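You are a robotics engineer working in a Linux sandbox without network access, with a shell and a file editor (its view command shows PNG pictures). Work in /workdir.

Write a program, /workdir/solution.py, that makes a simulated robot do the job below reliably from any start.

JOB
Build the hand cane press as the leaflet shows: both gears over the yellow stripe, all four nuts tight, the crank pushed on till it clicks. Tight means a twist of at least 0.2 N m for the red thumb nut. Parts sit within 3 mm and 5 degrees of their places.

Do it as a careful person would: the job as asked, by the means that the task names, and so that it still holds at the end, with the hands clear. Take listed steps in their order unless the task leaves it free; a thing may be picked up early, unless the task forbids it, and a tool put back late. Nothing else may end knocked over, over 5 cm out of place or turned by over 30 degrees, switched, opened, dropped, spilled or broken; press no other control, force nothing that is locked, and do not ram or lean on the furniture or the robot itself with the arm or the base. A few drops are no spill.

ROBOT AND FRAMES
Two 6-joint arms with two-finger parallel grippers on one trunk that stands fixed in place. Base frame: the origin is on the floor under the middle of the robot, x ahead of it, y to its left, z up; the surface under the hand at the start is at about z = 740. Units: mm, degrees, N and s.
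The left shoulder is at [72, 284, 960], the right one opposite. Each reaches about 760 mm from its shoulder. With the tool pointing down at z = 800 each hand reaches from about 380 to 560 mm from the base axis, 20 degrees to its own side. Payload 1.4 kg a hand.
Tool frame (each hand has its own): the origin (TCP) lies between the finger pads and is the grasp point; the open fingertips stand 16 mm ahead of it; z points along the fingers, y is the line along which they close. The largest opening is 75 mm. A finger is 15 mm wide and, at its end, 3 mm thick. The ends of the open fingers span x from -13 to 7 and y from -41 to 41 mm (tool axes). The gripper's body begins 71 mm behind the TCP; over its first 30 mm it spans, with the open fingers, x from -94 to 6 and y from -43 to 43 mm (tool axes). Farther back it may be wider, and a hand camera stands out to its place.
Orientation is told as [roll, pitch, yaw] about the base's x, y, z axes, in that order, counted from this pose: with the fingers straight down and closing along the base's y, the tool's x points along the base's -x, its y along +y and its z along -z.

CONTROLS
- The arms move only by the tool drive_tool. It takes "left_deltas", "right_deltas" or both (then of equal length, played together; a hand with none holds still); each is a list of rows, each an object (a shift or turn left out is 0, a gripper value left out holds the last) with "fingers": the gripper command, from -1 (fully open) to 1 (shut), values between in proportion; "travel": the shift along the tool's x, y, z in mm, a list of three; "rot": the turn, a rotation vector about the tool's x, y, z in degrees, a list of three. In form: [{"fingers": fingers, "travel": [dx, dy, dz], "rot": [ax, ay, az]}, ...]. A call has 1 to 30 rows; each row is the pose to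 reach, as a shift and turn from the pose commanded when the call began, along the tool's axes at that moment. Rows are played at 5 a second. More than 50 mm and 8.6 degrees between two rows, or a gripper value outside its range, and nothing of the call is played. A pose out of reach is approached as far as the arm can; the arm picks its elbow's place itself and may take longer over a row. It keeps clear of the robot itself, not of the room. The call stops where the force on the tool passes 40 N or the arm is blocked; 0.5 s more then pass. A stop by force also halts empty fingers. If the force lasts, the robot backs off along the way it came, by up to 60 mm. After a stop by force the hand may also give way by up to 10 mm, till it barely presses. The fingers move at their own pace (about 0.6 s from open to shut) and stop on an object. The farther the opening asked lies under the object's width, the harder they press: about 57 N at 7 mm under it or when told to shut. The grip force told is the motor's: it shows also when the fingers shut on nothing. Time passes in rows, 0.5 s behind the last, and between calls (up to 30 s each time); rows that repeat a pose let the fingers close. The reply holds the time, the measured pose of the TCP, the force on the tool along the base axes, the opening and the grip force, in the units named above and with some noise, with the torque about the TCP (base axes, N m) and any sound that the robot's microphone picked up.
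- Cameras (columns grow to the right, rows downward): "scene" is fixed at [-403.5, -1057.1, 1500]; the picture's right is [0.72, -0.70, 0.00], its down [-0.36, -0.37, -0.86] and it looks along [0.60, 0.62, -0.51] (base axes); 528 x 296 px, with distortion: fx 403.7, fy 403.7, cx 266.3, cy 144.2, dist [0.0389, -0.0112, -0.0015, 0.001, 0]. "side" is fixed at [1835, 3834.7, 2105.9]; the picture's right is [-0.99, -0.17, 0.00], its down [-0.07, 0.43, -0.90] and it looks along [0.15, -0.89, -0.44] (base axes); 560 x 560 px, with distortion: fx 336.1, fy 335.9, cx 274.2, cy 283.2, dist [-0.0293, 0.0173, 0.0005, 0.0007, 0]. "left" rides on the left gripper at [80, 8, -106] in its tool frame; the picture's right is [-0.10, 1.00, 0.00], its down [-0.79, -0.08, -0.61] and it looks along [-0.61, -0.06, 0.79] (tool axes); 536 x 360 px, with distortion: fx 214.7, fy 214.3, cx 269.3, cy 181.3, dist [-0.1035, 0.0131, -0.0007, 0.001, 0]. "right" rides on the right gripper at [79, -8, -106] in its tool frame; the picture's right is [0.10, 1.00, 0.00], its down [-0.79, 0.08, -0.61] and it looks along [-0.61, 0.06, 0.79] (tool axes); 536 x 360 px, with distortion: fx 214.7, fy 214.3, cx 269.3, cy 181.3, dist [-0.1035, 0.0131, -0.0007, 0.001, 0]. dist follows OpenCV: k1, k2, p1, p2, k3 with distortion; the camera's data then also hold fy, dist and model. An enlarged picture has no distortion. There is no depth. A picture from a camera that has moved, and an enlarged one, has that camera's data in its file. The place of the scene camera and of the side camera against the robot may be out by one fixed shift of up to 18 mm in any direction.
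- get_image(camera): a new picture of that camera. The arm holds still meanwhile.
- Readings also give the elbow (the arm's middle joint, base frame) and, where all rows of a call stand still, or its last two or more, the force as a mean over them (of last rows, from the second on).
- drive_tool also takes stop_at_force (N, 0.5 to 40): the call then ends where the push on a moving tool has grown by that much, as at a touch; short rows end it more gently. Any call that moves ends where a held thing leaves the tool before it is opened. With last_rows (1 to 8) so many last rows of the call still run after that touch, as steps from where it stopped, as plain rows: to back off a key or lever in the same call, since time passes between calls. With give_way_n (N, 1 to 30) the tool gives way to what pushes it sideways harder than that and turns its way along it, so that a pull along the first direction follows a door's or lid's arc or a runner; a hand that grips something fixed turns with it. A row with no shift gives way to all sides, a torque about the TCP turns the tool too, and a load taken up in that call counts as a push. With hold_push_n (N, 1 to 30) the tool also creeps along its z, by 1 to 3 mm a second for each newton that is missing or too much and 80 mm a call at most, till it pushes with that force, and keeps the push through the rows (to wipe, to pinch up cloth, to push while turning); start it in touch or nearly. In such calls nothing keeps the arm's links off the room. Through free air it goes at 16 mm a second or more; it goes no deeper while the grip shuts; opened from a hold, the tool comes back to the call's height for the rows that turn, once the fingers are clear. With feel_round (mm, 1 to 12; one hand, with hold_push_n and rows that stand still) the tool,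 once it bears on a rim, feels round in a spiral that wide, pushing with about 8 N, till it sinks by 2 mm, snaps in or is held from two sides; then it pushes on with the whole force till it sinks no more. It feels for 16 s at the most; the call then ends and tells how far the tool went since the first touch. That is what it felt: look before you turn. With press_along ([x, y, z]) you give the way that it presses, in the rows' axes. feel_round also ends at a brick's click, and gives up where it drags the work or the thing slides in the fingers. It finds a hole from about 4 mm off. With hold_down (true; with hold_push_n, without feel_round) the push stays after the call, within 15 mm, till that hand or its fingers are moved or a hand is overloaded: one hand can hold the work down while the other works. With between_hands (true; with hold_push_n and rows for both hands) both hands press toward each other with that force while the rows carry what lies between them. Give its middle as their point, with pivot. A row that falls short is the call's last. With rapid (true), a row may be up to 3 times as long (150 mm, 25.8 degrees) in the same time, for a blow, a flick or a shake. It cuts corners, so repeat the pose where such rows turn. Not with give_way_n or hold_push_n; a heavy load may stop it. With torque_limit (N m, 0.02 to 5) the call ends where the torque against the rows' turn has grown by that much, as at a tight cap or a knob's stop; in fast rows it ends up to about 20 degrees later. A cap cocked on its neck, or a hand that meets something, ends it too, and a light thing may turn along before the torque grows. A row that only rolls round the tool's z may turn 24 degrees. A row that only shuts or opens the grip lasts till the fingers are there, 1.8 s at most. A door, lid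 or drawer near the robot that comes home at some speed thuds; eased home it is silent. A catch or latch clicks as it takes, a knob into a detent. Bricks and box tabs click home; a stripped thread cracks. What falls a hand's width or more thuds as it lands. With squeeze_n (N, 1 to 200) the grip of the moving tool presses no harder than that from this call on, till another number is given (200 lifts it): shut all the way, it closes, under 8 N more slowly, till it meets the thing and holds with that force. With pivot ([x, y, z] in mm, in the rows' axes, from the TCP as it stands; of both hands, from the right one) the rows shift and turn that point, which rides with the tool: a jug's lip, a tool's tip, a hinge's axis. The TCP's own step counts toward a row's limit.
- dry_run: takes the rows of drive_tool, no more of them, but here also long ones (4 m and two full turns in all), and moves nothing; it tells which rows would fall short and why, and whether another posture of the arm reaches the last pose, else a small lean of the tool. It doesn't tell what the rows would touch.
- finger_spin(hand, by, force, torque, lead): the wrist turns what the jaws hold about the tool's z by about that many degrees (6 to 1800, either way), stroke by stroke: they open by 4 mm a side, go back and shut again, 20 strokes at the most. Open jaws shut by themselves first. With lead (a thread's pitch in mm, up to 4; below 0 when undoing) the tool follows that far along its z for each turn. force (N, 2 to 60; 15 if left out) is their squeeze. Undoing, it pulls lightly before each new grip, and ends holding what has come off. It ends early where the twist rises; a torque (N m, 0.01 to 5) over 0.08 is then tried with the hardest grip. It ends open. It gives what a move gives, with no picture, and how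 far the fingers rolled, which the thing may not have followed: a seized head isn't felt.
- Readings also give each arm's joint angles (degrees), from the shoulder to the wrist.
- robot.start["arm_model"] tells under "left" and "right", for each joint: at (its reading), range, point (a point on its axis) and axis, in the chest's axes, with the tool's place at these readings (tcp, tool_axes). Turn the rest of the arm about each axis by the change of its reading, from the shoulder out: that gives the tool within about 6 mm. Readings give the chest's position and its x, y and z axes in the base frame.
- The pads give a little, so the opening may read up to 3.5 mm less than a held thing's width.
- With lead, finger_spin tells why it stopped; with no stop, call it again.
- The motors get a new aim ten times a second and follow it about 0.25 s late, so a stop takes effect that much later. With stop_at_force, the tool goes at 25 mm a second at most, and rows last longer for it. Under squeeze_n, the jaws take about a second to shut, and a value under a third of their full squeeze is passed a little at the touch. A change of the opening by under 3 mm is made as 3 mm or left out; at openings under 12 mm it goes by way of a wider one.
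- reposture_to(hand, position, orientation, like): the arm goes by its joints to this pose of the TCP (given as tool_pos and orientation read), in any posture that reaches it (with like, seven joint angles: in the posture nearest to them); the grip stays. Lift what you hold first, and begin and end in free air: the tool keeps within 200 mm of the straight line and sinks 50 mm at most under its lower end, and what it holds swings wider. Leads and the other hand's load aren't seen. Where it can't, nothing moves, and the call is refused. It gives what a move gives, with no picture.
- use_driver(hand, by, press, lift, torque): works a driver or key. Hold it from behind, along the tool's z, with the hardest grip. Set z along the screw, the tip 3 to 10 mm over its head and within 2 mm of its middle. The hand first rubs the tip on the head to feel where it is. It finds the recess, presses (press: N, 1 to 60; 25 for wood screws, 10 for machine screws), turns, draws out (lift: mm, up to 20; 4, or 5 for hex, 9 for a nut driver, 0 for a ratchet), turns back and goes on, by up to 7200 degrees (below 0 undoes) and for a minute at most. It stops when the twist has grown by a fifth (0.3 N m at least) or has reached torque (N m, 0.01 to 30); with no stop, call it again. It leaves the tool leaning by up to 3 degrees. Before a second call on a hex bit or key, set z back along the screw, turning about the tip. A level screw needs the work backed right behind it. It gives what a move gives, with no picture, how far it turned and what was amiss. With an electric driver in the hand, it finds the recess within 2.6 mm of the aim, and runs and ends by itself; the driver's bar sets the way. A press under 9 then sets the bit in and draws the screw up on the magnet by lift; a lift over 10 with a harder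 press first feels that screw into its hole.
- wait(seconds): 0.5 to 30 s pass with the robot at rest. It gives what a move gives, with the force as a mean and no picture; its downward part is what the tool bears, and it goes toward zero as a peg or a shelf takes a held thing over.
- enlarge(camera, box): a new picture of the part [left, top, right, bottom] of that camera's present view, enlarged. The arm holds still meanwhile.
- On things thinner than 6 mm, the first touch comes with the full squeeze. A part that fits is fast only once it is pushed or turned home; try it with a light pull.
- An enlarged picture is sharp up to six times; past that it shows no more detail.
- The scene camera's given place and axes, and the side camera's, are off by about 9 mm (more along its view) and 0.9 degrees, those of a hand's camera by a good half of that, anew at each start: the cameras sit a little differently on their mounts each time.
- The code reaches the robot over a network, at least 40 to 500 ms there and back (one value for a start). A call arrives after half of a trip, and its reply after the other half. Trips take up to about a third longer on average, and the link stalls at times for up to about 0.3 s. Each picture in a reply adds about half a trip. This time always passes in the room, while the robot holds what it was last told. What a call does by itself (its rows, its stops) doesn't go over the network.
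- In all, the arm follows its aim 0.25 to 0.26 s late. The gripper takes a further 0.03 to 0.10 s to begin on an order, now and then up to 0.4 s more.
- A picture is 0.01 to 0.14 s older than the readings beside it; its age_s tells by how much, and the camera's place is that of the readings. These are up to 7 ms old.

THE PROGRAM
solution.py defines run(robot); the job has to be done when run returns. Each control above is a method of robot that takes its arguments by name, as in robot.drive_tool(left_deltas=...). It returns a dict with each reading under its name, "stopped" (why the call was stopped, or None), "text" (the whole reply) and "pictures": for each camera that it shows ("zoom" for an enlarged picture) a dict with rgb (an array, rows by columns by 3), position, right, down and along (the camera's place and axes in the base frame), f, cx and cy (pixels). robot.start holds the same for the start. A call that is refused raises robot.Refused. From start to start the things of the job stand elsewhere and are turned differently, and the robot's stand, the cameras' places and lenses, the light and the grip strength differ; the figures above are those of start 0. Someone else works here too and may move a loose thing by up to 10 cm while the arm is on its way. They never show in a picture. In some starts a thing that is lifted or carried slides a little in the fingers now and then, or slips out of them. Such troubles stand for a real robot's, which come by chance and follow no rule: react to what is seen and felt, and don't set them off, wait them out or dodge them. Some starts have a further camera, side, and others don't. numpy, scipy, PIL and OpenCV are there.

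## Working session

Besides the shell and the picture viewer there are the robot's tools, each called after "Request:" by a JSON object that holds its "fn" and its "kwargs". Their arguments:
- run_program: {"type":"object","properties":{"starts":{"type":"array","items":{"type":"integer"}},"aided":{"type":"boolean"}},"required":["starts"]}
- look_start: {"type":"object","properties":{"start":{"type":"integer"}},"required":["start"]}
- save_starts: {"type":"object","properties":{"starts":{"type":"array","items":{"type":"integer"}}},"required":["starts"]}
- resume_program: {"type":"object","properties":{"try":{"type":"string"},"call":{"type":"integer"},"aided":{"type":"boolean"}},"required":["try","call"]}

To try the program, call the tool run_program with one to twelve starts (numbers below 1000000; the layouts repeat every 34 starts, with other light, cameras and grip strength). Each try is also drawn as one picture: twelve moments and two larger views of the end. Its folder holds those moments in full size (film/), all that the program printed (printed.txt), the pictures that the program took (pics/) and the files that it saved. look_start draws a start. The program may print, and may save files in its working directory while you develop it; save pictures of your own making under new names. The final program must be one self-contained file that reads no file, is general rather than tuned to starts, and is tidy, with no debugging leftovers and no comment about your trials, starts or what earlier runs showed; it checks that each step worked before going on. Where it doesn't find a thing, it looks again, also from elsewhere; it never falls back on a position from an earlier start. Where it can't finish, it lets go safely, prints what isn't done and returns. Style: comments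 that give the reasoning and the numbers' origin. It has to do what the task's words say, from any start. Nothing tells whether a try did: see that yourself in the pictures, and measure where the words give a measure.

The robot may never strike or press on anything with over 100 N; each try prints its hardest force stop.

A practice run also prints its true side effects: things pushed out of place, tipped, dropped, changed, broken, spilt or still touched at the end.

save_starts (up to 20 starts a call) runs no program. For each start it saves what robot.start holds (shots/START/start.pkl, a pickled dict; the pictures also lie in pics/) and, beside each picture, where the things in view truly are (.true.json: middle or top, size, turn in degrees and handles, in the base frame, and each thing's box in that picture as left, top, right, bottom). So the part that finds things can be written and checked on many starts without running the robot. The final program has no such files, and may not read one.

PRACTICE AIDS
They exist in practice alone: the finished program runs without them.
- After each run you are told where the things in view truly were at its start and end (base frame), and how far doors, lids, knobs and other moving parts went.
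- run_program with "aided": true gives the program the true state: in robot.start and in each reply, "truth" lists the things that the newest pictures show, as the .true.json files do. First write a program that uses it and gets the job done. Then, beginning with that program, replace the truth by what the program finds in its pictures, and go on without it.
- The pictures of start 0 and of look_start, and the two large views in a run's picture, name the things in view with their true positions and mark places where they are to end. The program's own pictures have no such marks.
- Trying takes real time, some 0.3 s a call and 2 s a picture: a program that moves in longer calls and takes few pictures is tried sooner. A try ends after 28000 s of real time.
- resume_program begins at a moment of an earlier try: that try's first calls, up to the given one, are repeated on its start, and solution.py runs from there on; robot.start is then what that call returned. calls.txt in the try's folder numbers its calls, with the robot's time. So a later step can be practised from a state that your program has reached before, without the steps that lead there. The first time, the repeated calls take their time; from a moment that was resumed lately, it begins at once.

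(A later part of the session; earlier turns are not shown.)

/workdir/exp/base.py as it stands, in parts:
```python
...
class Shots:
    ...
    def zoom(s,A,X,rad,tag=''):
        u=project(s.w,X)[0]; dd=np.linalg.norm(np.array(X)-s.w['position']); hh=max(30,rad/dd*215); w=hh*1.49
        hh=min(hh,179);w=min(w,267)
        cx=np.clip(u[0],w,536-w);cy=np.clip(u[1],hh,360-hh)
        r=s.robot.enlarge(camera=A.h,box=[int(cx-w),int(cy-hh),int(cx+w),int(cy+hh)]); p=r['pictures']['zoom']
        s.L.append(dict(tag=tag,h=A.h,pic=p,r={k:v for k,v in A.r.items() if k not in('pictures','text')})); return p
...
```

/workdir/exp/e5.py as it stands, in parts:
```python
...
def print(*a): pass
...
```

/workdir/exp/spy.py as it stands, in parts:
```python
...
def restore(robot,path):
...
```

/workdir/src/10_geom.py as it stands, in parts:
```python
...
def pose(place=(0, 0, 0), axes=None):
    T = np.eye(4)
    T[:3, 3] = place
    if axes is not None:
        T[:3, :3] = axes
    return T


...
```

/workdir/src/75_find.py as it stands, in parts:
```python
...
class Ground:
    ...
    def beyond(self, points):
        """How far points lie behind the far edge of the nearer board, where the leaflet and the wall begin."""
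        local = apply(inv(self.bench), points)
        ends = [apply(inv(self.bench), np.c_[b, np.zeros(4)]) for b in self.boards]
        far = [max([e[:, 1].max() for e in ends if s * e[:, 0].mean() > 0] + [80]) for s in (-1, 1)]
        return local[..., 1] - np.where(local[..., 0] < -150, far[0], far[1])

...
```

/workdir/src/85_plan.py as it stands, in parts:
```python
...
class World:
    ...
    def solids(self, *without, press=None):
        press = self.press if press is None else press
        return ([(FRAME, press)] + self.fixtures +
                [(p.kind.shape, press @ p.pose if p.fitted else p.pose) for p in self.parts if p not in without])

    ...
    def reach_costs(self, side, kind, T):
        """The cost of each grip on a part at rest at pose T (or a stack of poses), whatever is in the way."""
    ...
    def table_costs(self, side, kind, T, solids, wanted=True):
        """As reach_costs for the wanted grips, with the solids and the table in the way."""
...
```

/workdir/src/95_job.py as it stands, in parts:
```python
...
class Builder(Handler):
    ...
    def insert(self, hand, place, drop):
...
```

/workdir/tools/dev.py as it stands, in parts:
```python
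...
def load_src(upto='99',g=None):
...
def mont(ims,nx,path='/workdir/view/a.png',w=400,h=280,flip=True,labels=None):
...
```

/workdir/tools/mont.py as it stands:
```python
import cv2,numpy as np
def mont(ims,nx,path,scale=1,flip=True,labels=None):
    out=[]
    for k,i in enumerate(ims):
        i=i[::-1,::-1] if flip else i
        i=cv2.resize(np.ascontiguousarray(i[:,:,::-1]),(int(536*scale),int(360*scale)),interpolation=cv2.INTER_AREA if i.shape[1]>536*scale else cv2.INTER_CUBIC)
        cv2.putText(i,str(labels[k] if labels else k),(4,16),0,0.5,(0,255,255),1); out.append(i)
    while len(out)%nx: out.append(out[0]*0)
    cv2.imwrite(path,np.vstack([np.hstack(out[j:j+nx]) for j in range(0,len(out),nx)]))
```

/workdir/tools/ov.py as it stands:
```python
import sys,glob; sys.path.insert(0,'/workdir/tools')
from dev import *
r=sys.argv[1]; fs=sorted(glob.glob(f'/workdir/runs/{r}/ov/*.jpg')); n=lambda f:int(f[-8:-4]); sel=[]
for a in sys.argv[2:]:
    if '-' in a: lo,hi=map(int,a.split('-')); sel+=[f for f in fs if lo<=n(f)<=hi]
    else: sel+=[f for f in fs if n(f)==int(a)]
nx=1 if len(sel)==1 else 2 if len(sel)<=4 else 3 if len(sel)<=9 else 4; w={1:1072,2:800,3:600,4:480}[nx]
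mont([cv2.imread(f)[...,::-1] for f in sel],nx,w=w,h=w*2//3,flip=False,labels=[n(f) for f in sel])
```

```bash
cd /workdir; awk '$1>=112 && $1<=459' runs/016_start2/log.txt | grep -v -e ' fit ' -e likeness -e check_hold -e 'sight' | cut -c1-170 | sed -n 1,130p
```

```text
 112 fit_part pan>[ 0.   0.  27.7]
 112   fetch pan>[ 0.   0.  27.7]
 112     take pan@[425.  437.3 762.6] 1 .
 113       right arch [-20.  -8.  92.  78.   0.   0.] miss [-1.7  1.8 -0.4 -0.1  0.  -0.4] dq [0.34, -0.48, 0.49, 0.01, 0.31, 0.65]
 114       left arch [23.6 37.6 89.7 56.7  5.4 53.1] miss [ 3.9  1.5 -2.6  0.  -0.9  0.1] dq [0.12, 0.34, -0.11, -1.03, 0.32, 0.06]
 114       inspect left pan@[425.  437.3 762.6]
 116         recognise pan 0.74
 116       inspect -> True
 117       left glide [390.4 468.3 825.1] miss [-2.  -0.3 -6.3 -0.5  0.4 -0. ] F [ 5.5  2.1 -1.8] lead [0.11, -1.54, 0.24, -0.07, 0.3, 0.34] open 74.80
 118       left glide [387.  462.6 765.5] miss [-1.8 -0.3 -2.6 -0.1  0.4  0.1] F [-1.6 -0.6  2.8] lead [-0.35, 0.43, 0.54, -0.52, 0.06, -0.47] open 74.80
 120       left nestle [387.  462.6 765.5] miss [ 1.1  0.4 -0.2  0.3 -0.1  0.1] F [ 0.8  0.8 -2. ] lead [-0.2, -0.91, -0.42, -0.28, -0.24, -0.25] open 74.80
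 121       left grip 0 -> 57.50 58.0 moved [ 0.3 -0.  -0.   0.1  0.   0. ]
 122       left glide [388.4 463.  825.2] miss [-1.3 -0.3 -3.3 -0.3  0.5  0.1] F [-0.8 -0.2 -4.1] lead [-0.04, -1.39, -0.57, 0.52, -0.01, 0.02] open 57.50
 123     take -> (476,1)
 123   fetch -> (left,0.00)
 123   insert left pan>[ 0.   0.  27.7] 0.00
 124     left arch [-36.4  21.8  91.6  67.   -1.2  51.1] miss [ 1.2 -2.2 -2.8 -0.   0.8 -0.3] dq [0.05, 1.15, -0.97, 0.46, 0.52, 0.33]
 125     left glide [438.8 131.7 919.5] miss [-2.1  2.1 -2.9  0.2  0.6 -0.1] F [-7.8  4.3 -3.5] lead [0.16, 0.86, -1.46, 0.75, -0.08, 0.34] open 57.30
 125     line_up left pan>[ 0.   0.  27.7] [  0.   0. 146.] T[440.1  86.7 740. ]
 128       left glide [438.9 134.1 921. ] miss [-0.4  0.5 -0.4  0.1  0.3 -0.1] F [-7.6  3.1 -3.3] lead [0.23, -0.19, -0.45, 0.27, 0.46, 0.41] open 57.30
 132       left nestle [438.9 134.1 921. ] miss [-0.1  1.  -1.6  0.2  0.1 -0.2] F [-0.3  0.  -2.4] lead [0.17, -1.0, -0.87, 0.67, -0.35, 0.2] open 57.30
 138       left nestle [439.3 133.8 921.6] miss [-0.1  1.2 -2.7  0.4  0.6 -0. ] F [ 5.5 -3.2  1.3] lead [0.15, -1.88, 1.26, 0.07, -0.33, 0.34] open 57.30
 138     line_up -> T[439.8  87.1 742.3]
 139     left glide [439.1 132.9 787.6] miss [-4.6  0.1  0.3  0.1  1.  -0. ] F [ 2.2 -2.3  2.7] lead [0.14, 0.81, 0.66, -1.6, -0.39, 0.11] open 57.50
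 139     line_up left pan>[ 0.   0.  27.7] [ 0.  0. 12.] T[439.8  87.1 742.3]
 142       left glide [440.1 132.1 787.5] miss [-3.2  0.7 -2.   0.3  0.8  0.5] F [ 6.4 -5.6 -1.7] lead [0.36, -1.16, 0.75, -1.14, 0.48, 1.14] open 57.50
 146       left nestle [440.1 132.1 787.5] miss [-1.8  0.9 -1.4  0.3  0.4  0.4] F [-2.4 -1.6 -6.4] lead [0.38, -1.93, -0.64, -1.88, 0.73, 3.07] open 57.50
 149       left glide [441.6 130.5 787.7] miss [-3.9  2.6 -2.   1.3  0.7  1.4] F [ 2.7 -4.9 -2.3] lead [0.49, -1.33, 0.93, -1.48, 1.36, 2.15] open 57.50
 153       left nestle [441.6 130.5 787.7] miss [-2.8  2.3 -1.5  1.1  0.2  1.2] F [-0.2 -7.8 -6.6] lead [1.27, -2.4, -0.67, -3.09, 4.89, 7.98] open 57.50
 156       left glide [442.1 130.  787.5] miss [-3.9  3.  -1.6  1.7  0.3  1.5] F [ 2.4 -4.7 -3.2] lead [0.65, -1.06, -0.17, -1.04, 1.9, 2.41] open 57.50
 160       left nestle [442.1 130.  787.5] miss [-3.1  2.9 -1.5  1.4  0.3  1.4] F [-3.5 -8.3 -5.8] lead [1.76, -2.25, -0.7, -2.83, 6.68, 9.26] open 57.50
 163       left glide [442.1 129.9 787.3] miss [-4.2  2.8 -1.5  2.2  0.2  1.6] F [ 6.7 -6.4 -0.8] lead [0.88, -1.22, 0.72, -1.31, 2.4, 2.67] open 57.50
 167       left nestle [442.1 129.9 787.3] miss [-4.4  3.7 -0.8  1.5  0.6  0.2] F [  6.4 -16.   -6.1] lead [2.43, -2.24, -0.79, -3.63, 8.5, 8.8] open 57.50
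 167     line_up -> T[440.6  86.6 743.1]
 168     left glide [442.1 129.7 775.3] miss [-5.7  3.4  9.5  2.   0.7  0.3] F [-0.6 -0.8  7.7] lead [0.51, 1.67, 1.19, -3.52, 2.02, 1.37] open 57.50
 170     let_go left 3
 171       left grip 65.50 -> 65.50 0.1 moved [ 4.3 -6.5 -8.4 -1.9 -0.6 -0.7]
 171     let_go -> None
 172     left glide [442.6 129.7 795.3] miss [ 0.3  1.  -0.2  0.3  0.2 -0. ] F [ 2.  -2.8 -2.8] lead [0.23, -1.06, -0.26, 0.16, 0.16, -0.11] open 65.50
 173     left glide [357.  131.7 926.1] miss [-3.1  3.9 -1.7  0.3  1.   0.3] F [ 0.3  0.8 -2.8] lead [-0.7, -0.83, -0.4, -0.03, -0.83, -0.64] open 65.50
 174   insert -> True
 174 fit_part -> True
 174 CHECKPOINT s00 call 174 t 242.90 cpu 4.15
 174 fit_part strainer>[ 0.   0.  26.4]
 174   fetch strainer>[ 0.   0.  26.4]
 174     take strainer@[535.4 259.6 758.7] 1 .
 175       left arch [ -4.4  52.   61.9  56.3  -2.8 -15.9] miss [-2.7  1.   1.6 -0.2  0.3 -0.4] dq [0.17, -0.55, 0.63, 0.16, 0.35, 0.53]
 175       inspect left strainer@[535.4 259.6 758.7]
 177       inspect -> True
 178       left glide [533.7 263.4 831.5] miss [-3.1  3.9  0.5 -0.3  0.6 -0. ] F [-8.5  0.1 -0.4] lead [-0.24, 1.04, -1.0, 0.11, 0.15, 0.04] open 59.40
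 179       left glide [533.8 263.1 771.5] miss [-0.3  2.   0.3 -0.1 -0.   0.2] F [3.  1.7 2.4] lead [-0.27, 1.02, 0.29, -0.4, -0.1, -0.06] open 59.60
 181       left nestle [533.8 263.1 771.5] miss [-0.3  1.1  0.5  0.1 -0.   0.1] F [-6.9  0.2  0.8] lead [-0.56, 1.41, -1.03, 0.66, -0.34, -0.43] open 59.60
 182       left grip 0 -> 38.90 57.8 moved [ 0.9 -0.2  0.2  0.1  0.3  0.1]
 183       left glide [534.4 264.  832.2] miss [-2.1  1.  -6.2  0.1  1.   0.1] F [-3.  -0.4 -4.1] lead [-0.11, -1.78, -0.3, 0.21, -0.0, 0.02] open 38.90
 184     take -> (9,1)
 184   fetch -> (left,0.00)
 184   insert left strainer>[ 0.   0.  26.4] 0.00
 185     left arch [-28.   41.5  49.6  80.9  -4.  -28.7] miss [-4.3  1.4 -4.8  0.2  0.9 -0.2] dq [-0.0, -0.63, 2.22, -0.74, 0.29, 0.14]
 186     left glide [440.9  87.  928.2] miss [-2.1  0.3 -9.3  0.2  0.9  0.1] F [ 0.1  0.2 -1.6] lead [-0.02, -0.41, -0.79, 0.39, -0.26, -0.41] open 38.90
 186     line_up left strainer>[ 0.   0.  26.4] [  0.    0.  147.1] T[440.1  86.7 740. ]
 189       left glide [438.4  88.  929.3] miss [-1.9  1.6 -4.2  0.7  0.7 -0.3] F [-1.9  0.8 -2.1] lead [-0.24, -1.22, -0.28, 0.39, -0.28, 0.26] open 38.90
 193       left nestle [438.4  88.  929.3] miss [-2.2  1.1 -2.2  0.4  0.5  0. ] F [ 5.4 -2.4  0.4] lead [-0.19, -0.93, 0.17, 0.33, -0.31, -0.36] open 38.90
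 196       left glide [437.5  86.4 929.3] miss [-0.4 -0.6 -0.   0.3  0.1 -0.4] F [-1.4  1.9 -4.3] lead [-0.12, -0.99, -0.33, -0.88, 0.17, 0.32] open 38.90
 200       left nestle [437.5  86.4 929.3] miss [-0.6  1.8 -1.4  0.4  0.4  0.1] F [ 4.7 -3.2  0.3] lead [0.12, -0.93, 0.67, 0.05, -0.31, 0.43] open 38.90
 206       left nestle [438.6  88.5 929.4] miss [-0.9  1.  -0.2  0.   0.4  0.3] F [-0.4 -0.5 -2.2] lead [0.12, -1.24, -0.53, 0.19, 0.32, -0.21] open 38.90
 206     line_up -> T[438.2  88.4 741.4]
 207     left glide [438.9  88.5 816.8] miss [-1.6  1.  -3.   0.2  0.4 -0.1] F [ 0.5 -0.4  2.7] lead [-0.01, 0.52, 0.42, -0.55, -0.03, -0.15] open 38.90
 207     line_up left strainer>[ 0.   0.  26.4] [ 0.   0.  34.5] T[438.2  88.4 741.4]
 210       left glide [437.2  87.3 816.7] miss [-3.2  0.1 -1.7  0.2  0.6  0.2] F [ 0.5  0.7 -2.4] lead [-0.15, -0.95, -0.82, 0.23, -0.04, -0.23] open 38.90
 214       left nestle [437.2  87.3 816.7] miss [-2.7  0.6 -2.2 -0.1  0.6 -0.2] F [ 1.1 -0.3  1. ] lead [-0.25, 0.6, 0.04, 0.56, 0.1, -0.59] open 38.90
 217       left glide [437.4  86.9 816.7] miss [-2.2  2.4 -2.   0.4  0.5 -0.1] F [-10.4   4.5  -0.3] lead [-0.1, 0.72, -1.0, 0.44, 0.04, 0.3] open 38.90
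 221       left nestle [437.4  86.9 816.7] miss [-0.8 -1.  -1.7 -0.4  0.1 -0. ] F [-0.3  0.4 -2.5] lead [-0.21, -0.9, -0.95, 0.06, 0.08, -0.41] open 38.90
 224       left glide [438.   87.4 817.3] miss [-0.6  2.8 -1.8  0.4  0.2  0.1] F [-3.9  1.4 -1.7] lead [0.11, -0.9, -0.9, 0.57, -0.34, -0.13] open 38.90
 226       left nestle [438.   87.4 817.3] miss [-0.1  0.4 -0.   0.1  0.1  0. ] F [ 5.4 -2.4 -0.7] lead [-0.27, -1.01, 0.59, -0.6, -0.4, -0.43] open 38.90
 232       left nestle [437.2  86.5 817.2] miss [ 1.3 -1.7  1.9 -0.3 -0.2 -0.3] F [-2.1  1.8 -2.2] lead [-0.24, -0.6, -0.74, 0.41, 0.25, 0.21] open 38.90
 232     line_up -> T[436.4  86.4 741.8]
 233     left glide [437.4  86.5 782.7] miss [-0.6  1.3 15.3 -0.2  0.1 -0.1] F [-5.   2.3 10. ] lead [-0.18, 2.61, 1.18, -2.88, -0.23, -0.25] open 38.90
 235     let_go left 3
 236       left grip 46.90 -> 46.80 0.0 moved [  1.6  -1.2 -10.9  -0.   -0.1   0. ]
 236     let_go -> None
 237     left glide [437.4  86.5 802.7] miss [-1.1  2.2 -3.   0.2  0.5  0.2] F [-0.4 -0.7 -3.1] lead [-0.2, -1.18, -0.73, 0.49, -0.58, -0.58] open 46.80
 238     left glide [438.2  87.2 968.6] miss [-1.3  1.5 -4.4  0.3  0.9 -0. ] F [-4.5  3.4 -3.1] lead [-0.46, 0.39, -0.98, 0.44, -0.79, -0.16] open 46.80
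 239   insert -> True
 239 fit_part -> True
 239 CHECKPOINT s10 call 239 t 314.30 cpu 5.73
 239 fit_part brass block>[64.   0.  57.5]
 239   fetch brass block>[64.   0.  57.5]
 239     take brass block@[507.9 -70.5 762. ] -1 .
 240       left arch [20. -8. 92. 78.  0.  0.] miss [-2.7  0.8  1.  -0.1  0.3 -0.2] dq [0.38, -0.12, -0.17, 0.58, 0.13, 0.53]
 241       right arch [ 21.6  49.5  68.1  49.6 -27.6 -62.6] miss [ 1.   0.   2.9  0.1 -0.6  0.1] dq [-0.02, -0.51, 0.3, -0.3, 0.04, -0.16]
 241       inspect right brass block@[507.9 -70.5 762. ]
 243         recognise brass block 0.71
 243       inspect -> True
 244       right glide [505.5 -75.3 831.6] miss [-3.  -3.4 -2.6 -0.3  0.7 -0.3] F [0.3 0.9 0.8] lead [0.24, 0.92, -0.07, -0.16, -0.54, -0.03] open 44.90
 245       right glide [504.6 -75.3 771.6] miss [-2.  -0.3  0.1 -0.2  0.3  0.1] F [ 0.8 -1.5  3.9] lead [0.22, 0.94, 0.48, -0.91, -0.08, 0.01] open 44.90
 247       right nestle [504.6 -75.3 771.6] miss [-2.1 -0.1 -1.3 -0.3  0.6  0.1] F [ 4.2  0.7 -1.7] lead [0.14, -0.9, 0.81, -0.18, -0.49, 0.05] open 44.90
 248       right grip 0 -> 25.00 58.0 moved [-0.6 -0.6 -1.  -0.  -0.  -0.1]
 249       right glide [501.9 -76.  829.3] miss [-4.4 -3.3 -9.7 -0.9  1.6 -0.1] F [-0.5 -0.3 -4. ] lead [0.08, -1.97, -0.54, -0.18, -0.23, 0.07] open 25.00
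 250     take -> (91,1)
 250   fetch -> (right,34.59)
 250   insert right brass block>[64.   0.  57.5] 34.59
 251     right arch [44.9 34.  65.9 54.3 21.7 39.2] miss [ -5.3  -0.9 -11.8  -1.    1.6   0.2] dq [0.21, 0.7, 0.98, 0.25, -0.42, 0.19]
 252     right glide [434.   22.4 921.8] miss [-3.4 -1.2 -7.1 -0.5  1.1  0.1] F [ 0.8  0.5 -1.8] lead [-0.02, -0.5, 0.22, -0.84, 0.46, -0.08] open 25.00
 252     line_up right brass block>[64.   0.  57.5] [  0.    0.  115.3] T[440.1  86.7 740. ]
 255       right glide [428.5  22.2 925. ] miss [-2.8 -2.4 -8.5 -0.8  1.3 -0.3] F [-5.8 -5.9 -3.1] lead [-0.24, -0.03, -0.86, 0.04, -0.37, 0.2] open 25.00
 259       right nestle [428.5  22.2 925. ] miss [ 1.1  1.8 -1.6  0.3  0.4 -0.1] F [-4.4 -5.1 -3.6] lead [-0.15, -0.02, 0.28, -1.22, -0.03, 0.28] open 25.00
 265       right nestle [429.   21.9 924.5] miss [-2.7 -2.6 -1.5 -0.5  0.6 -0.3] F [ 0.3  0.5 -0.3] lead [-0.25, 0.73, -0.81, -0.15, 0.43, 0.14] open 25.00
 265     line_up -> T[438.   85.1 740.4]
 266     right glide [429.4  21.5 843.8] miss [ 0.2  0.8 16.2 -0.1 -0.2 -0.1] F [ 2.6  4.  13.7] lead [-0.15, 1.87, 2.66, -3.61, -0.33, -0.17] open 25.00
 268     let_go right 3
 269       right grip 33.00 -> 33.00 0.0 moved [ 0.2  0.3  1.6  0.  -0.  -0. ]
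 269     let_go -> None
 270     right glide [429.4  21.1 863.8] miss [-0.1 -0.3 -0.2 -0.2  0.2  0.3] F [0.8 3.  1.7] lead [-0.29, 0.64, -0.37, 0.3, -0.5, -0.26] open 33.00
 271     right glide [430.1  22.4 968.4] miss [-2.7  0.5  1.4  0.3  0.1 -0.2] F [-6.1 -6.8 -3.1] lead [-0.18, 1.34, -1.23, 0.63, -0.39, 0.08] open 33.00
 272   insert -> True
 272 fit_part -> True
 272 CHECKPOINT s20 call 272 t 357.90 cpu 7.37
 272 fit_part brass block>[-64.    0.   57.5]
 272   fetch brass block>[-64.    0.   57.5]
 272     move brass block@[ 507.  -157.3  762.2] .
 272       take brass block@[ 507.  -157.3  762.2] -1 .
 273         right arch [18.2 39.8 85.6 34.7  5.8 17.5] miss [ 0.  -1.3 -4.2 -0.3 -0.3 -0.3] dq [-0.01, 0.14, 0.83, -1.14, 0.44, 0.14]
 273         inspect right brass block@[ 507.  -157.3  762.2]
 275         inspect -> True
 276         right glide [ 499.  -159.   827.4] miss [-2.6 -0.8 -5.  -0.2  0.9  0.1] F [ 5.3  2.1 -1.4] lead [0.32, -1.44, 0.68, 0.28, 0.11, -0.44] open 39.10
 277         right glide [ 499.  -158.9  767.4] miss [-2.5 -0.9 -1.5 -0.2  0.3 -0. ] F [ 0.5 -0.7  1.4] lead [-0.02, 0.87, 0.17, -0.52, -0.07, -0.04] open 39.10
 279         right nestle [ 499.  -158.9  767.4] miss [ 3.4  0.9 -0.3  0.  -0.5 -0.1] F [-5.4 -1.5  2.2] lead [-0.03, 0.48, -0.31, -0.17, 0.26, -0.04] open 39.10
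 280         right grip 0 -> 25.00 58.0 moved [ 0.8 -0.2  0.2  0.1 -0.1  0. ]
 281         right glide [ 503.2 -158.2  827.3] miss [ -5.1  -2.6 -10.6  -0.6   1.8  -0.1] F [-1.1  0.3 -5. ] lead [0.11, -2.12, -0.64, 0.02, 0.02, 0.05] open 25.20
 282       take -> (95,0)
```

```bash
cd /workdir; ls runs/002_start1 runs/002_start1/pics runs/004_start1 runs/005_start1 | head -80; python3 tools/ov.py 016_start2 455-459
```

```text
runs/002_start1:
pics

runs/002_start1/pics:
000_left.json
000_left.png
000_right.json
000_right.png
000_scene.json
000_scene.png
000_side.json
000_side.png

runs/004_start1:
a_right.png
calls.txt
film
film.png
leaf_zoom.png
pics
printed.txt
solution.py

runs/005_start1:
b_right.png
calls.txt
film
film.png
pics
printed.txt
solution.py
```

View /workdir/view/a.png

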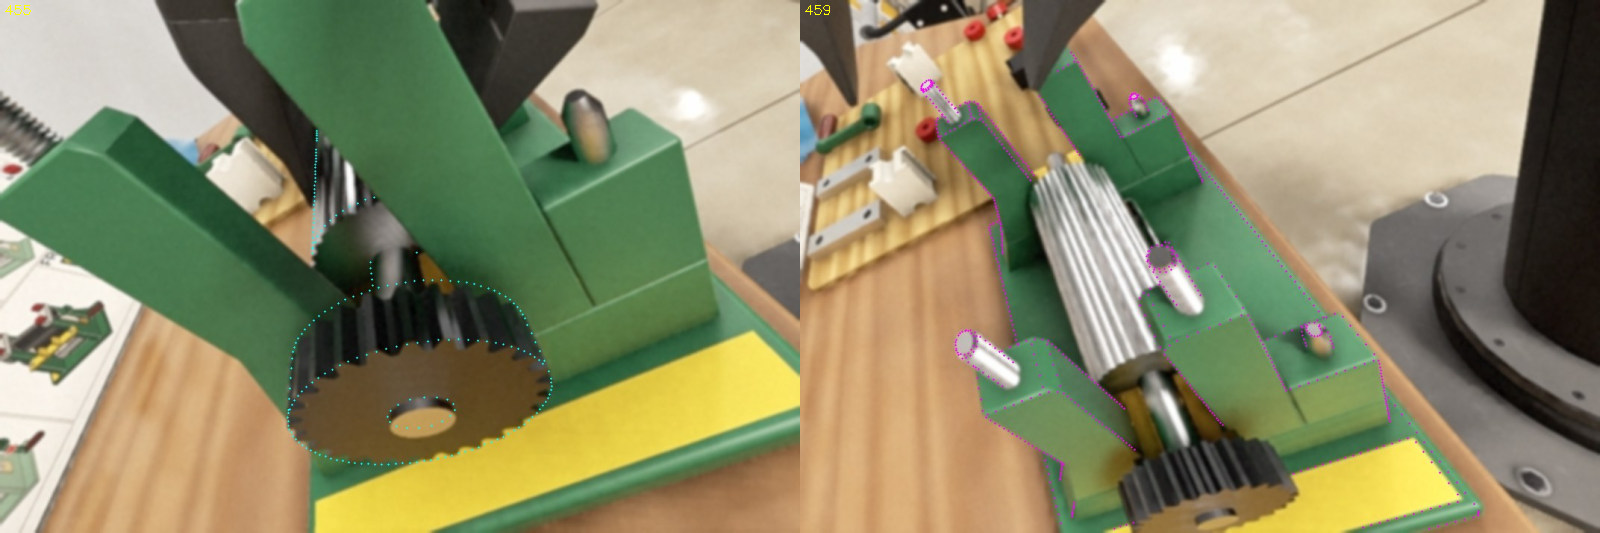

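View /workdir/runs/004_start1/leaf_zoom.png

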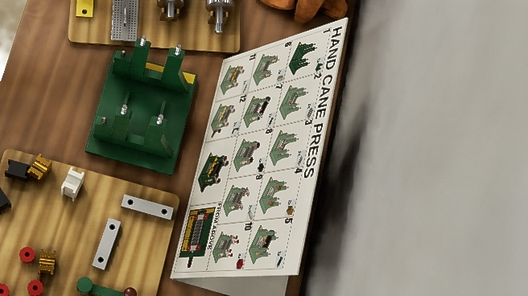

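```bash
cd /workdir; ls runs/004_start1/pics runs/005_start1/pics runs/006_start1 runs/006_start1/pics | head -60; ls shots | head -50; cat shots/2/pics/000_scene.true.json | head -c 2500
```

```text
runs/004_start1/pics:
000_left.json
000_left.png
000_right.json
000_right.png
000_scene.json
000_scene.png
000_side.json
000_side.png
001_zoom.json
001_zoom.png
003_right.json
003_right.png

runs/005_start1/pics:
000_left.json
000_left.png
000_right.json
000_right.png
000_scene.json
000_scene.png
000_side.json
000_side.png
002_right.json
002_right.png
003_zoom.json
003_zoom.png
004_zoom.json
004_zoom.png
005_zoom.json
005_zoom.png
006_zoom.json
006_zoom.png
007_zoom.json
007_zoom.png
008_zoom.json
008_zoom.png
009_zoom.json
009_zoom.png
010_zoom.json
010_zoom.png
011_zoom.json
011_zoom.png

runs/006_start1:
calls.txt
film
film.png
leafR.png
leafR_w.png
partsL.png
partsL2.png
partsL2_w.png
partsL_w.png
partsR.png
partsR2.png
partsR2_w.png
partsR_w.png
pics
printed.txt
0
1
10
11
12
13
14
15
16
17
18
19
2
20
21
22
23
24
25
26
27
28
29
3
30
31
32
33
4
5
6
7
8
9
{"time_s": 0.0, "things": [{"name": "short-shafted roller", "centre": [599.0, 357.0, 780.0], "size": [53.0, 53.0, 172.0], "yaw": -115.0, "tilt": 90, "foot_top_z": [753.0, 806.0], "box": [408, 124, 417, 130]}, {"name": "hand press frame", "centre": [613.0, 90.0, 831.0], "size": [200.0, 160.0, 182.0], "yaw": -90.0, "tilt": 0, "foot_top_z": [740.0, 922.0], "box": [417, 112, 435, 129]}, {"name": "long-shafted roller", "centre": [690.0, 363.0, 780.0], "size": [53.0, 53.0, 197.0], "yaw": -117.0, "tilt": 90, "foot_top_z": [753.0, 806.0], "box": [401, 123, 410, 129]}, {"name": "juice pan", "centre": [428.0, 442.0, 761.0], "size": [108.0, 58.0, 26.0], "yaw": 150.0, "tilt": 8, "foot_top_z": [740.0, 782.0], "box": [418, 130, 428, 135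]}, {"name": "pulp strainer", "centre": [536.0, 264.0, 758.0], "size": [98.0, 48.0, 21.0], "yaw": -78.0, "tilt": 0, "foot_top_z": [748.0, 769.0]}, {"name": "feed plate", "centre": [447.0, 317.0, 760.0], "size": [148.0, 31.0, 24.0], "yaw": -78.0, "tilt": 0, "foot_top_z": [748.0, 772.0]}, {"name": "brass bearing block", "centre": [509.0, -67.0, 762.0], "size": [25.0, 40.0, 28.0], "yaw": -2.0, "tilt": 0, "foot_top_z": [748.0, 776.0]}, {"name": "white spacer block", "centre": [581.0, -80.0, 775.0], "size": [25.0, 40.0, 54.0], "yaw": -90.0, "tilt": 0, "foot_top_z": [748.0, 802.0]}, {"name": "black top block", "centre": [412.0, -72.0, 761.0], "size": [25.0, 40.0, 26.0], "yaw": 46.0, "tilt": 0, "foot_top_z": [748.0, 774.0]}, {"name": "clamp bridge", "centre": [664.0, -80.0, 755.0], "size": [22.0, 88.0, 14.0], "yaw": -90.0, "tilt": 0, "foot_top_z": [748.0, 762.0]}, {"name": "brass bearing block", "centre": [506.0, -155.0, 762.0], "size": [25.0, 40.0, 28.0], "yaw": -90.0, "tilt": 0, "foot_top_z": [748.0, 776.0]}, {"name": "white spacer block", "centre": [555.0, -246.0, 775.0], "size": [25.0, 40.0, 54.0], "yaw": 122.0, "tilt": 0, "foot_top_z": [748.0, 802.0]}, {"name": "black top block", "centre": [431.0, -155.0, 761.0], "size": [25.0, 40.0, 26.0], "yaw": -90.0, "tilt": 0, "foot_top_z": [748.0, 774.0]}, {"name": "clamp bridge", "centre": [664.0, -155.0, 755.0], "size": [22.0, 88.0, 14.0], "yaw": -90.0, "tilt": 0, "foot_top_z": [748.0, 762.0]}, {"name": "red thumb nut", "centre": [431.0, -217.0, 756.0], "size": [25.0, 25.0, 16.0], "yaw": -90.0, "tilt": 0, "foot_top_z": [748.0, 764.0]}, {"name": "red thumb nut", "centre": [438.0, -298.0, 751.0], "size": [25.0, 25.0, 16.0], "yaw": 145.0, "tilt": 42, "foot_top_z": [734.0, 769.0]}]}
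```

```bash
cd /workdir; python3 - <<'E'
import sys; sys.path.insert(0,'tools')
from dev import *
fs=sorted(glob.glob('runs/005_start1/pics/*zoom.png'))+sorted(glob.glob('runs/006_start1/leaf*'))
print(fs)
mont([cv2.imread(f)[...,::-1] for f in fs],4,w=480,h=330,flip=False)
E
```

```text
['runs/005_start1/pics/003_zoom.png', 'runs/005_start1/pics/004_zoom.png', 'runs/005_start1/pics/005_zoom.png', 'runs/005_start1/pics/006_zoom.png', 'runs/005_start1/pics/007_zoom.png', 'runs/005_start1/pics/008_zoom.png', 'runs/005_start1/pics/009_zoom.png', 'runs/005_start1/pics/010_zoom.png', 'runs/005_start1/pics/011_zoom.png', 'runs/006_start1/leafR.png', 'runs/006_start1/leafR_w.png']
```

View /workdir/view/a.png

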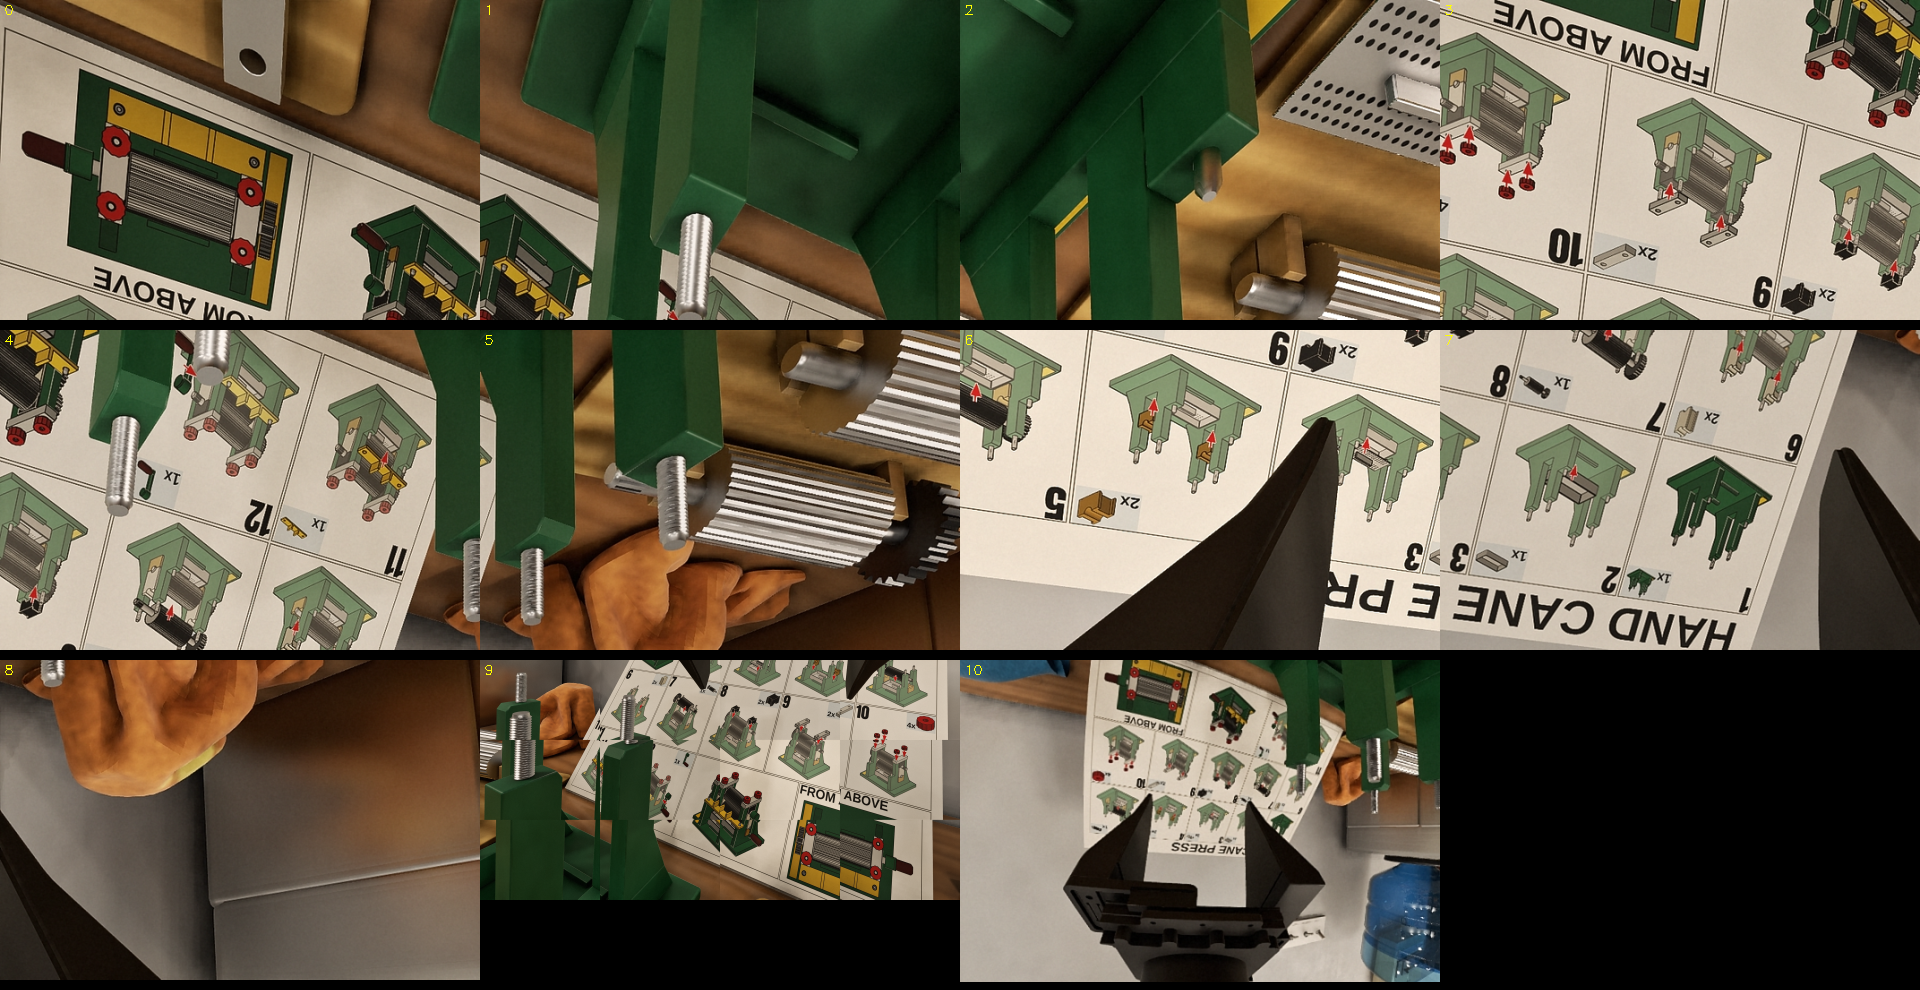

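```bash
cd /workdir; cat tools/plan_test.py tools/truth.py; grep -n -A12 'take bridge\|take crank' runs/01[78]_start2/log.txt | cut -c1-200 | grep -v glide | head -60
```

```text
import sys; sys.path.insert(0,'/workdir/tools')
from dev import *
t=time.time(); load_src('85',globals()); print('load',time.time()-t,len(HAND_SAMPLES),[(k.name,k.grips.shape[:2]) for k in KINDS])
K={k.name:k for k in KINDS+[LONG]}
def world(r):
    table,boards,F,parts=pickle.load(open(f'/workdir/runs/{r}/world.pkl','rb'))
    G=Ground.__new__(Ground); G.bench,G.table,G.boards=F,table,boards
    G.cells=apply(F,np.stack(np.meshgrid(np.arange(-570, 570, 3.), np.arange(-390, 240, 3.), [4.]), -1)[:, :, 0])
    W=World(F,G); W.parts=[Part(K[n],T) for n,T in parts]; W.fixtures=[(CRADLES,p.pose) for p in W.parts if p.kind in(SHORT,LONG)]
    for p in W.parts:
        if p.kind not in (SHORT,LONG):
            low=p.pose[2,3]+p.kind.lowest(p.pose[:3,:3]); g=G.height(apply(p.pose,p.kind.shape.corners)); p.pose[2,3]-=(apply(p.pose,p.kind.shape.corners)[:,2]-g).min()
    return W
def desc(T,F):
    L=inv(F)@T; return f"tilt{np.degrees(np.arccos(-T[2,2])):.0f} x{L[:3,0].round(1)}"
if __name__=='__main__':
  for r in sys.argv[1:]:
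    W=world(r); F=W.press; d=np.clip(F[0,3]-445,0,175); W.press=F@shift(y=-d); print('==',r,W.press[:2,3])
    for step in leaflet():
        for place in step:
            t=time.time(); kind=place.kind; E={s:W.place_costs(s,place,W.press) for s in(1,-1)}; t1=time.time(); best=(np.inf,)
            cand=[p for p in W.parts if p.kind is kind and not p.fitted]; ST={}
            for p in cand:
                ST[p]={s:W.table_costs(s,kind,p.pose,W.solids(p)) for s in(1,-1)}
                for s in(1,-1):
                    c=ST[p][s].min(1)+E[s][0].min(1)+kind.grip_costs
                    if c.min()<best[0]: best=(c.min(),p,s,c.argmin())
            t2=time.time(); msg=' '.join(f'{E[s][0].min():.1f}' for s in(1,-1))
            if best[0]<np.inf:
                c,p,s,i=best; j=E[s][0][i].argmin(); msg+=f' | direct {c:.1f} side{s} drop{E[s][1][i,j]:.0f} {kind.grips[i,j][:3,3].round()} '+desc(W.press@place.pose@kind.grips[i,j],W.press)
            elif cand:
                p=min(cand,key=lambda p:min(ST[p][s].min() for s in(1,-1))); st=W.stopover(p,ST[p],{s:E[s][0] for s in E})
                msg+=' | start '+' '.join(f'{ST[p][s].min():.1f}' for s in(1,-1))+(f' stop {st[0]:.1f} side{st[1]} at{st[2][:3,3].round()}' if st else ' NONE')
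            else: continue
            p.fitted=True; p.pose=place.pose
            print(f'{kind.name:12s}{place.pose[:2,3]} t{t1-t:.1f} {t2-t1:.1f} {time.time()-t2:.1f} goal',msg)
import json,glob,sys,pickle,os,numpy as np
def load(s):
    things={}
    for f in glob.glob(f'/workdir/shots/{s}/pics/*.true.json'):
        for t in json.load(open(f))['things']:
            things[(t['name'],tuple(t['centre']))]=t
    return [t for k,t in sorted(things.items())]
if __name__=='__main__':
  names=set()
  for s in range(34):
    T=load(s)
    d=pickle.load(open(f'shots/{s}/start.pkl','rb'))
    fr=[t for t in T if 'frame' in t['name']][0]
    names|={t['name'] for t in T}
    print(s,len(T),'frame',fr['centre'][:2],fr['yaw'],'|',' '.join(f"{t['name'].split()[0]}:t{t['tilt']}z{t['foot_top_z'][0]:.0f}" for t in T if (t['tilt']!=0 or t['foot_top_z'][0]<745) and 'frame' not in t['name'] and not ('roller' in t['name'] and t['tilt']==90 and t['foot_top_z'][0]==753)))
  print(names)
runs/017_start2/log.txt:309: 260 take bridge@[ 675.3 -157.8  755.6] -1 .
runs/017_start2/log.txt-310- 261   right arch [14.9 66.  43.3 32.9  9.4 11.7] miss [-0.2  3.2  0.4  0.2  0.3  0.4] dq [0.2, 0.55, -1.3, 0.98, -0.32, 0.04]
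runs/017_start2/log.txt-311- 261   inspect right bridge@[ 675.3 -157.8  755.6]
runs/017_start2/log.txt-312- 262     fit ['crank'] 0.62 371 [-2.4  2.5  2.3 -0.   0.7  1.1]
runs/017_start2/log.txt-313- 262     likeness crank 0.52 0.98
runs/017_start2/log.txt-314- 262     fit ['bridge'] 0.56 281 [  5.8   3.4  -6.9 -11.4  -4.6   3.1]
runs/017_start2/log.txt-315- 262     likeness bridge 0.58 1.00
runs/017_start2/log.txt-316- 263     fit ['bridge'] 0.70 191 [-10.9  -0.2  11.5   1.1   0.6  -0.4]
runs/017_start2/log.txt-317- 263     likeness bridge 0.75 0.90
runs/017_start2/log.txt-318- 263     recognise bridge 0.80
runs/017_start2/log.txt-319- 263   inspect -> True
runs/017_start2/log.txt-320- 263 take -> None
runs/017_start2/log.txt:321: 263 take bridge@[670.  -85.6 748.6] -1 .
runs/017_start2/log.txt-322- 263 take -> None
runs/017_start2/log.txt-323- 263 take nut@[ 424.5 -220.   760. ] -1 .
runs/017_start2/log.txt-324- 264   right arch [11.3 38.8 87.4 54.2  0.2 10.1] miss [ 1.2 -2.5 -1.2 -0.5 -0.  -0. ] dq [-0.19, 0.28, -0.2, -0.03, 0.47, -0.18]
runs/017_start2/log.txt-325- 264   inspect right nut@[ 424.5 -220.   760. ]
runs/017_start2/log.txt-326- 265     fit ['black block'] 0.78 323 [-0.1  0.6 -0.2 -0.4  0.  -0.5]
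runs/017_start2/log.txt-327- 265     likeness black block 0.78 0.98
runs/017_start2/log.txt-328- 266     fit ['nut'] 0.69 155 [-0.4  0.1  1.1 -0.4  0.  -1.5]
runs/017_start2/log.txt-329- 266     likeness nut 0.72 1.00
runs/017_start2/log.txt-330- 266     recognise nut 0.73
runs/017_start2/log.txt-331- 266   inspect -> True
--
runs/017_start2/log.txt:450: 317 take crank@[ 660.  -254.7  758.4] -1 .
runs/017_start2/log.txt-451- 317 take -> None
```

```bash
cd /workdir; python3 tools/ov.py 017_start2 262-263; cat > tools/off.py <<'E'
# offline: load sources + spy's restore
import sys; sys.path.insert(0,'/workdir/tools')
from dev import *
def offline(g):
    load_src('99',g); os.makedirs('/tmp/off',exist_ok=True); os.chdir('/tmp/off'); exec(open('/workdir/exp/spy.py').read(),g)
E
cat > /tmp/a.py <<'E'
import sys; sys.path.insert(0,'/workdir/tools')
from off import *
offline(globals())
job=restore(None,'/workdir/runs/016_start2/ck/s30.pkl'); w=job.world
for p in w.parts:
    if not p.fitted: print(p.kind.name,p.middle,p.pose[2,:3].round(2),'beyond',w.ground.beyond(p.middle).round(),[ (w.reach_costs(s,p.kind,p.pose).min().round(1),w.table_costs(s,p.kind,p.pose,w.solids(p)).min().round(1)) for s in (1,-1)])
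print(w.ground.boards)
E
python3 /tmp/a.py
```

```text
feed plate [444.7 315.7 760.2] [ 0. -0.  1.] beyond -311.0 [(np.float64(0.0), np.float64(0.0)), (np.float64(inf), np.float64(inf))]
crank [ 666.  -253.3  760.7] [-0.  1. -0.] beyond -49.0 [(np.float64(inf), np.float64(inf)), (np.float64(0.1), np.float64(2.2))]
nut [ 426.8 -223.2  756. ] [-0.  0.  1.] beyond -289.0 [(np.float64(0.5), np.float64(0.8)), (np.float64(0.0), np.float64(0.0))]
nut [ 468.3 -285.2  756. ] [0. 0. 1.] beyond -247.0 [(np.float64(1.9), np.float64(inf)), (np.float64(0.0), np.float64(0.0))]
nut [ 432.1 -303.6  754.5] [0.5 0.5 0.7] beyond -283.0 [(np.float64(1.9), np.float64(inf)), (np.float64(0.0), np.float64(0.0))]
nut [ 550.6 -155.4  755. ] [-0. -0.  1.] beyond -165.0 [(np.float64(1.0), np.float64(3.6)), (np.float64(0.0), np.float64(0.4))]
white block [ 549.3 -250.1  774.1] [-0. -0.  1.] beyond -166.0 [(np.float64(2.8), np.float64(inf)), (np.float64(0.0), np.float64(0.0))]
white block [578.8 -82.6 774.4] [-0. -0.  1.] beyond -137.0 [(np.float64(1.0), np.float64(2.5)), (np.float64(0.2), np.float64(0.2))]
bridge [ 675.3 -157.8  755.6] [-0.  0.  1.] beyond -40.0 [(np.float64(inf), np.float64(inf)), (np.float64(0.5), np.float64(0.5))]
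bridge [666.7 -82.9 767.7] [0.3 0.2 0.9] beyond -49.0 [(np.float64(inf), np.float64(inf)), (np.float64(0.4), np.float64(0.4))]
black block [408.9 -74.5 760.2] [-0. -0.  1.] beyond -307.0 [(np.float64(0.0), np.float64(0.0)), (np.float64(0.0), np.float64(0.0))]
black block [ 426.1 -159.1  758.9] [-0.  0.  1.] beyond -290.0 [(np.float64(0.4), np.float64(0.5)), (np.float64(0.0), np.float64(0.0))]
long roller [687.5 354.8 782.3] [ 0. -0.  1.] beyond -69.0 [(np.float64(0.3), np.float64(0.5)), (np.float64(inf), np.float64(inf))]
[array([[445.3, 184.9],
       [755.9, 248.1],
       [706.3, 492.3],
       [395.6, 429.1]]), array([[ 393.4, -297.9],
       [ 715.1, -297.9],
       [ 715.1,  -42.6],
       [ 393.4,  -42.6]])]
```

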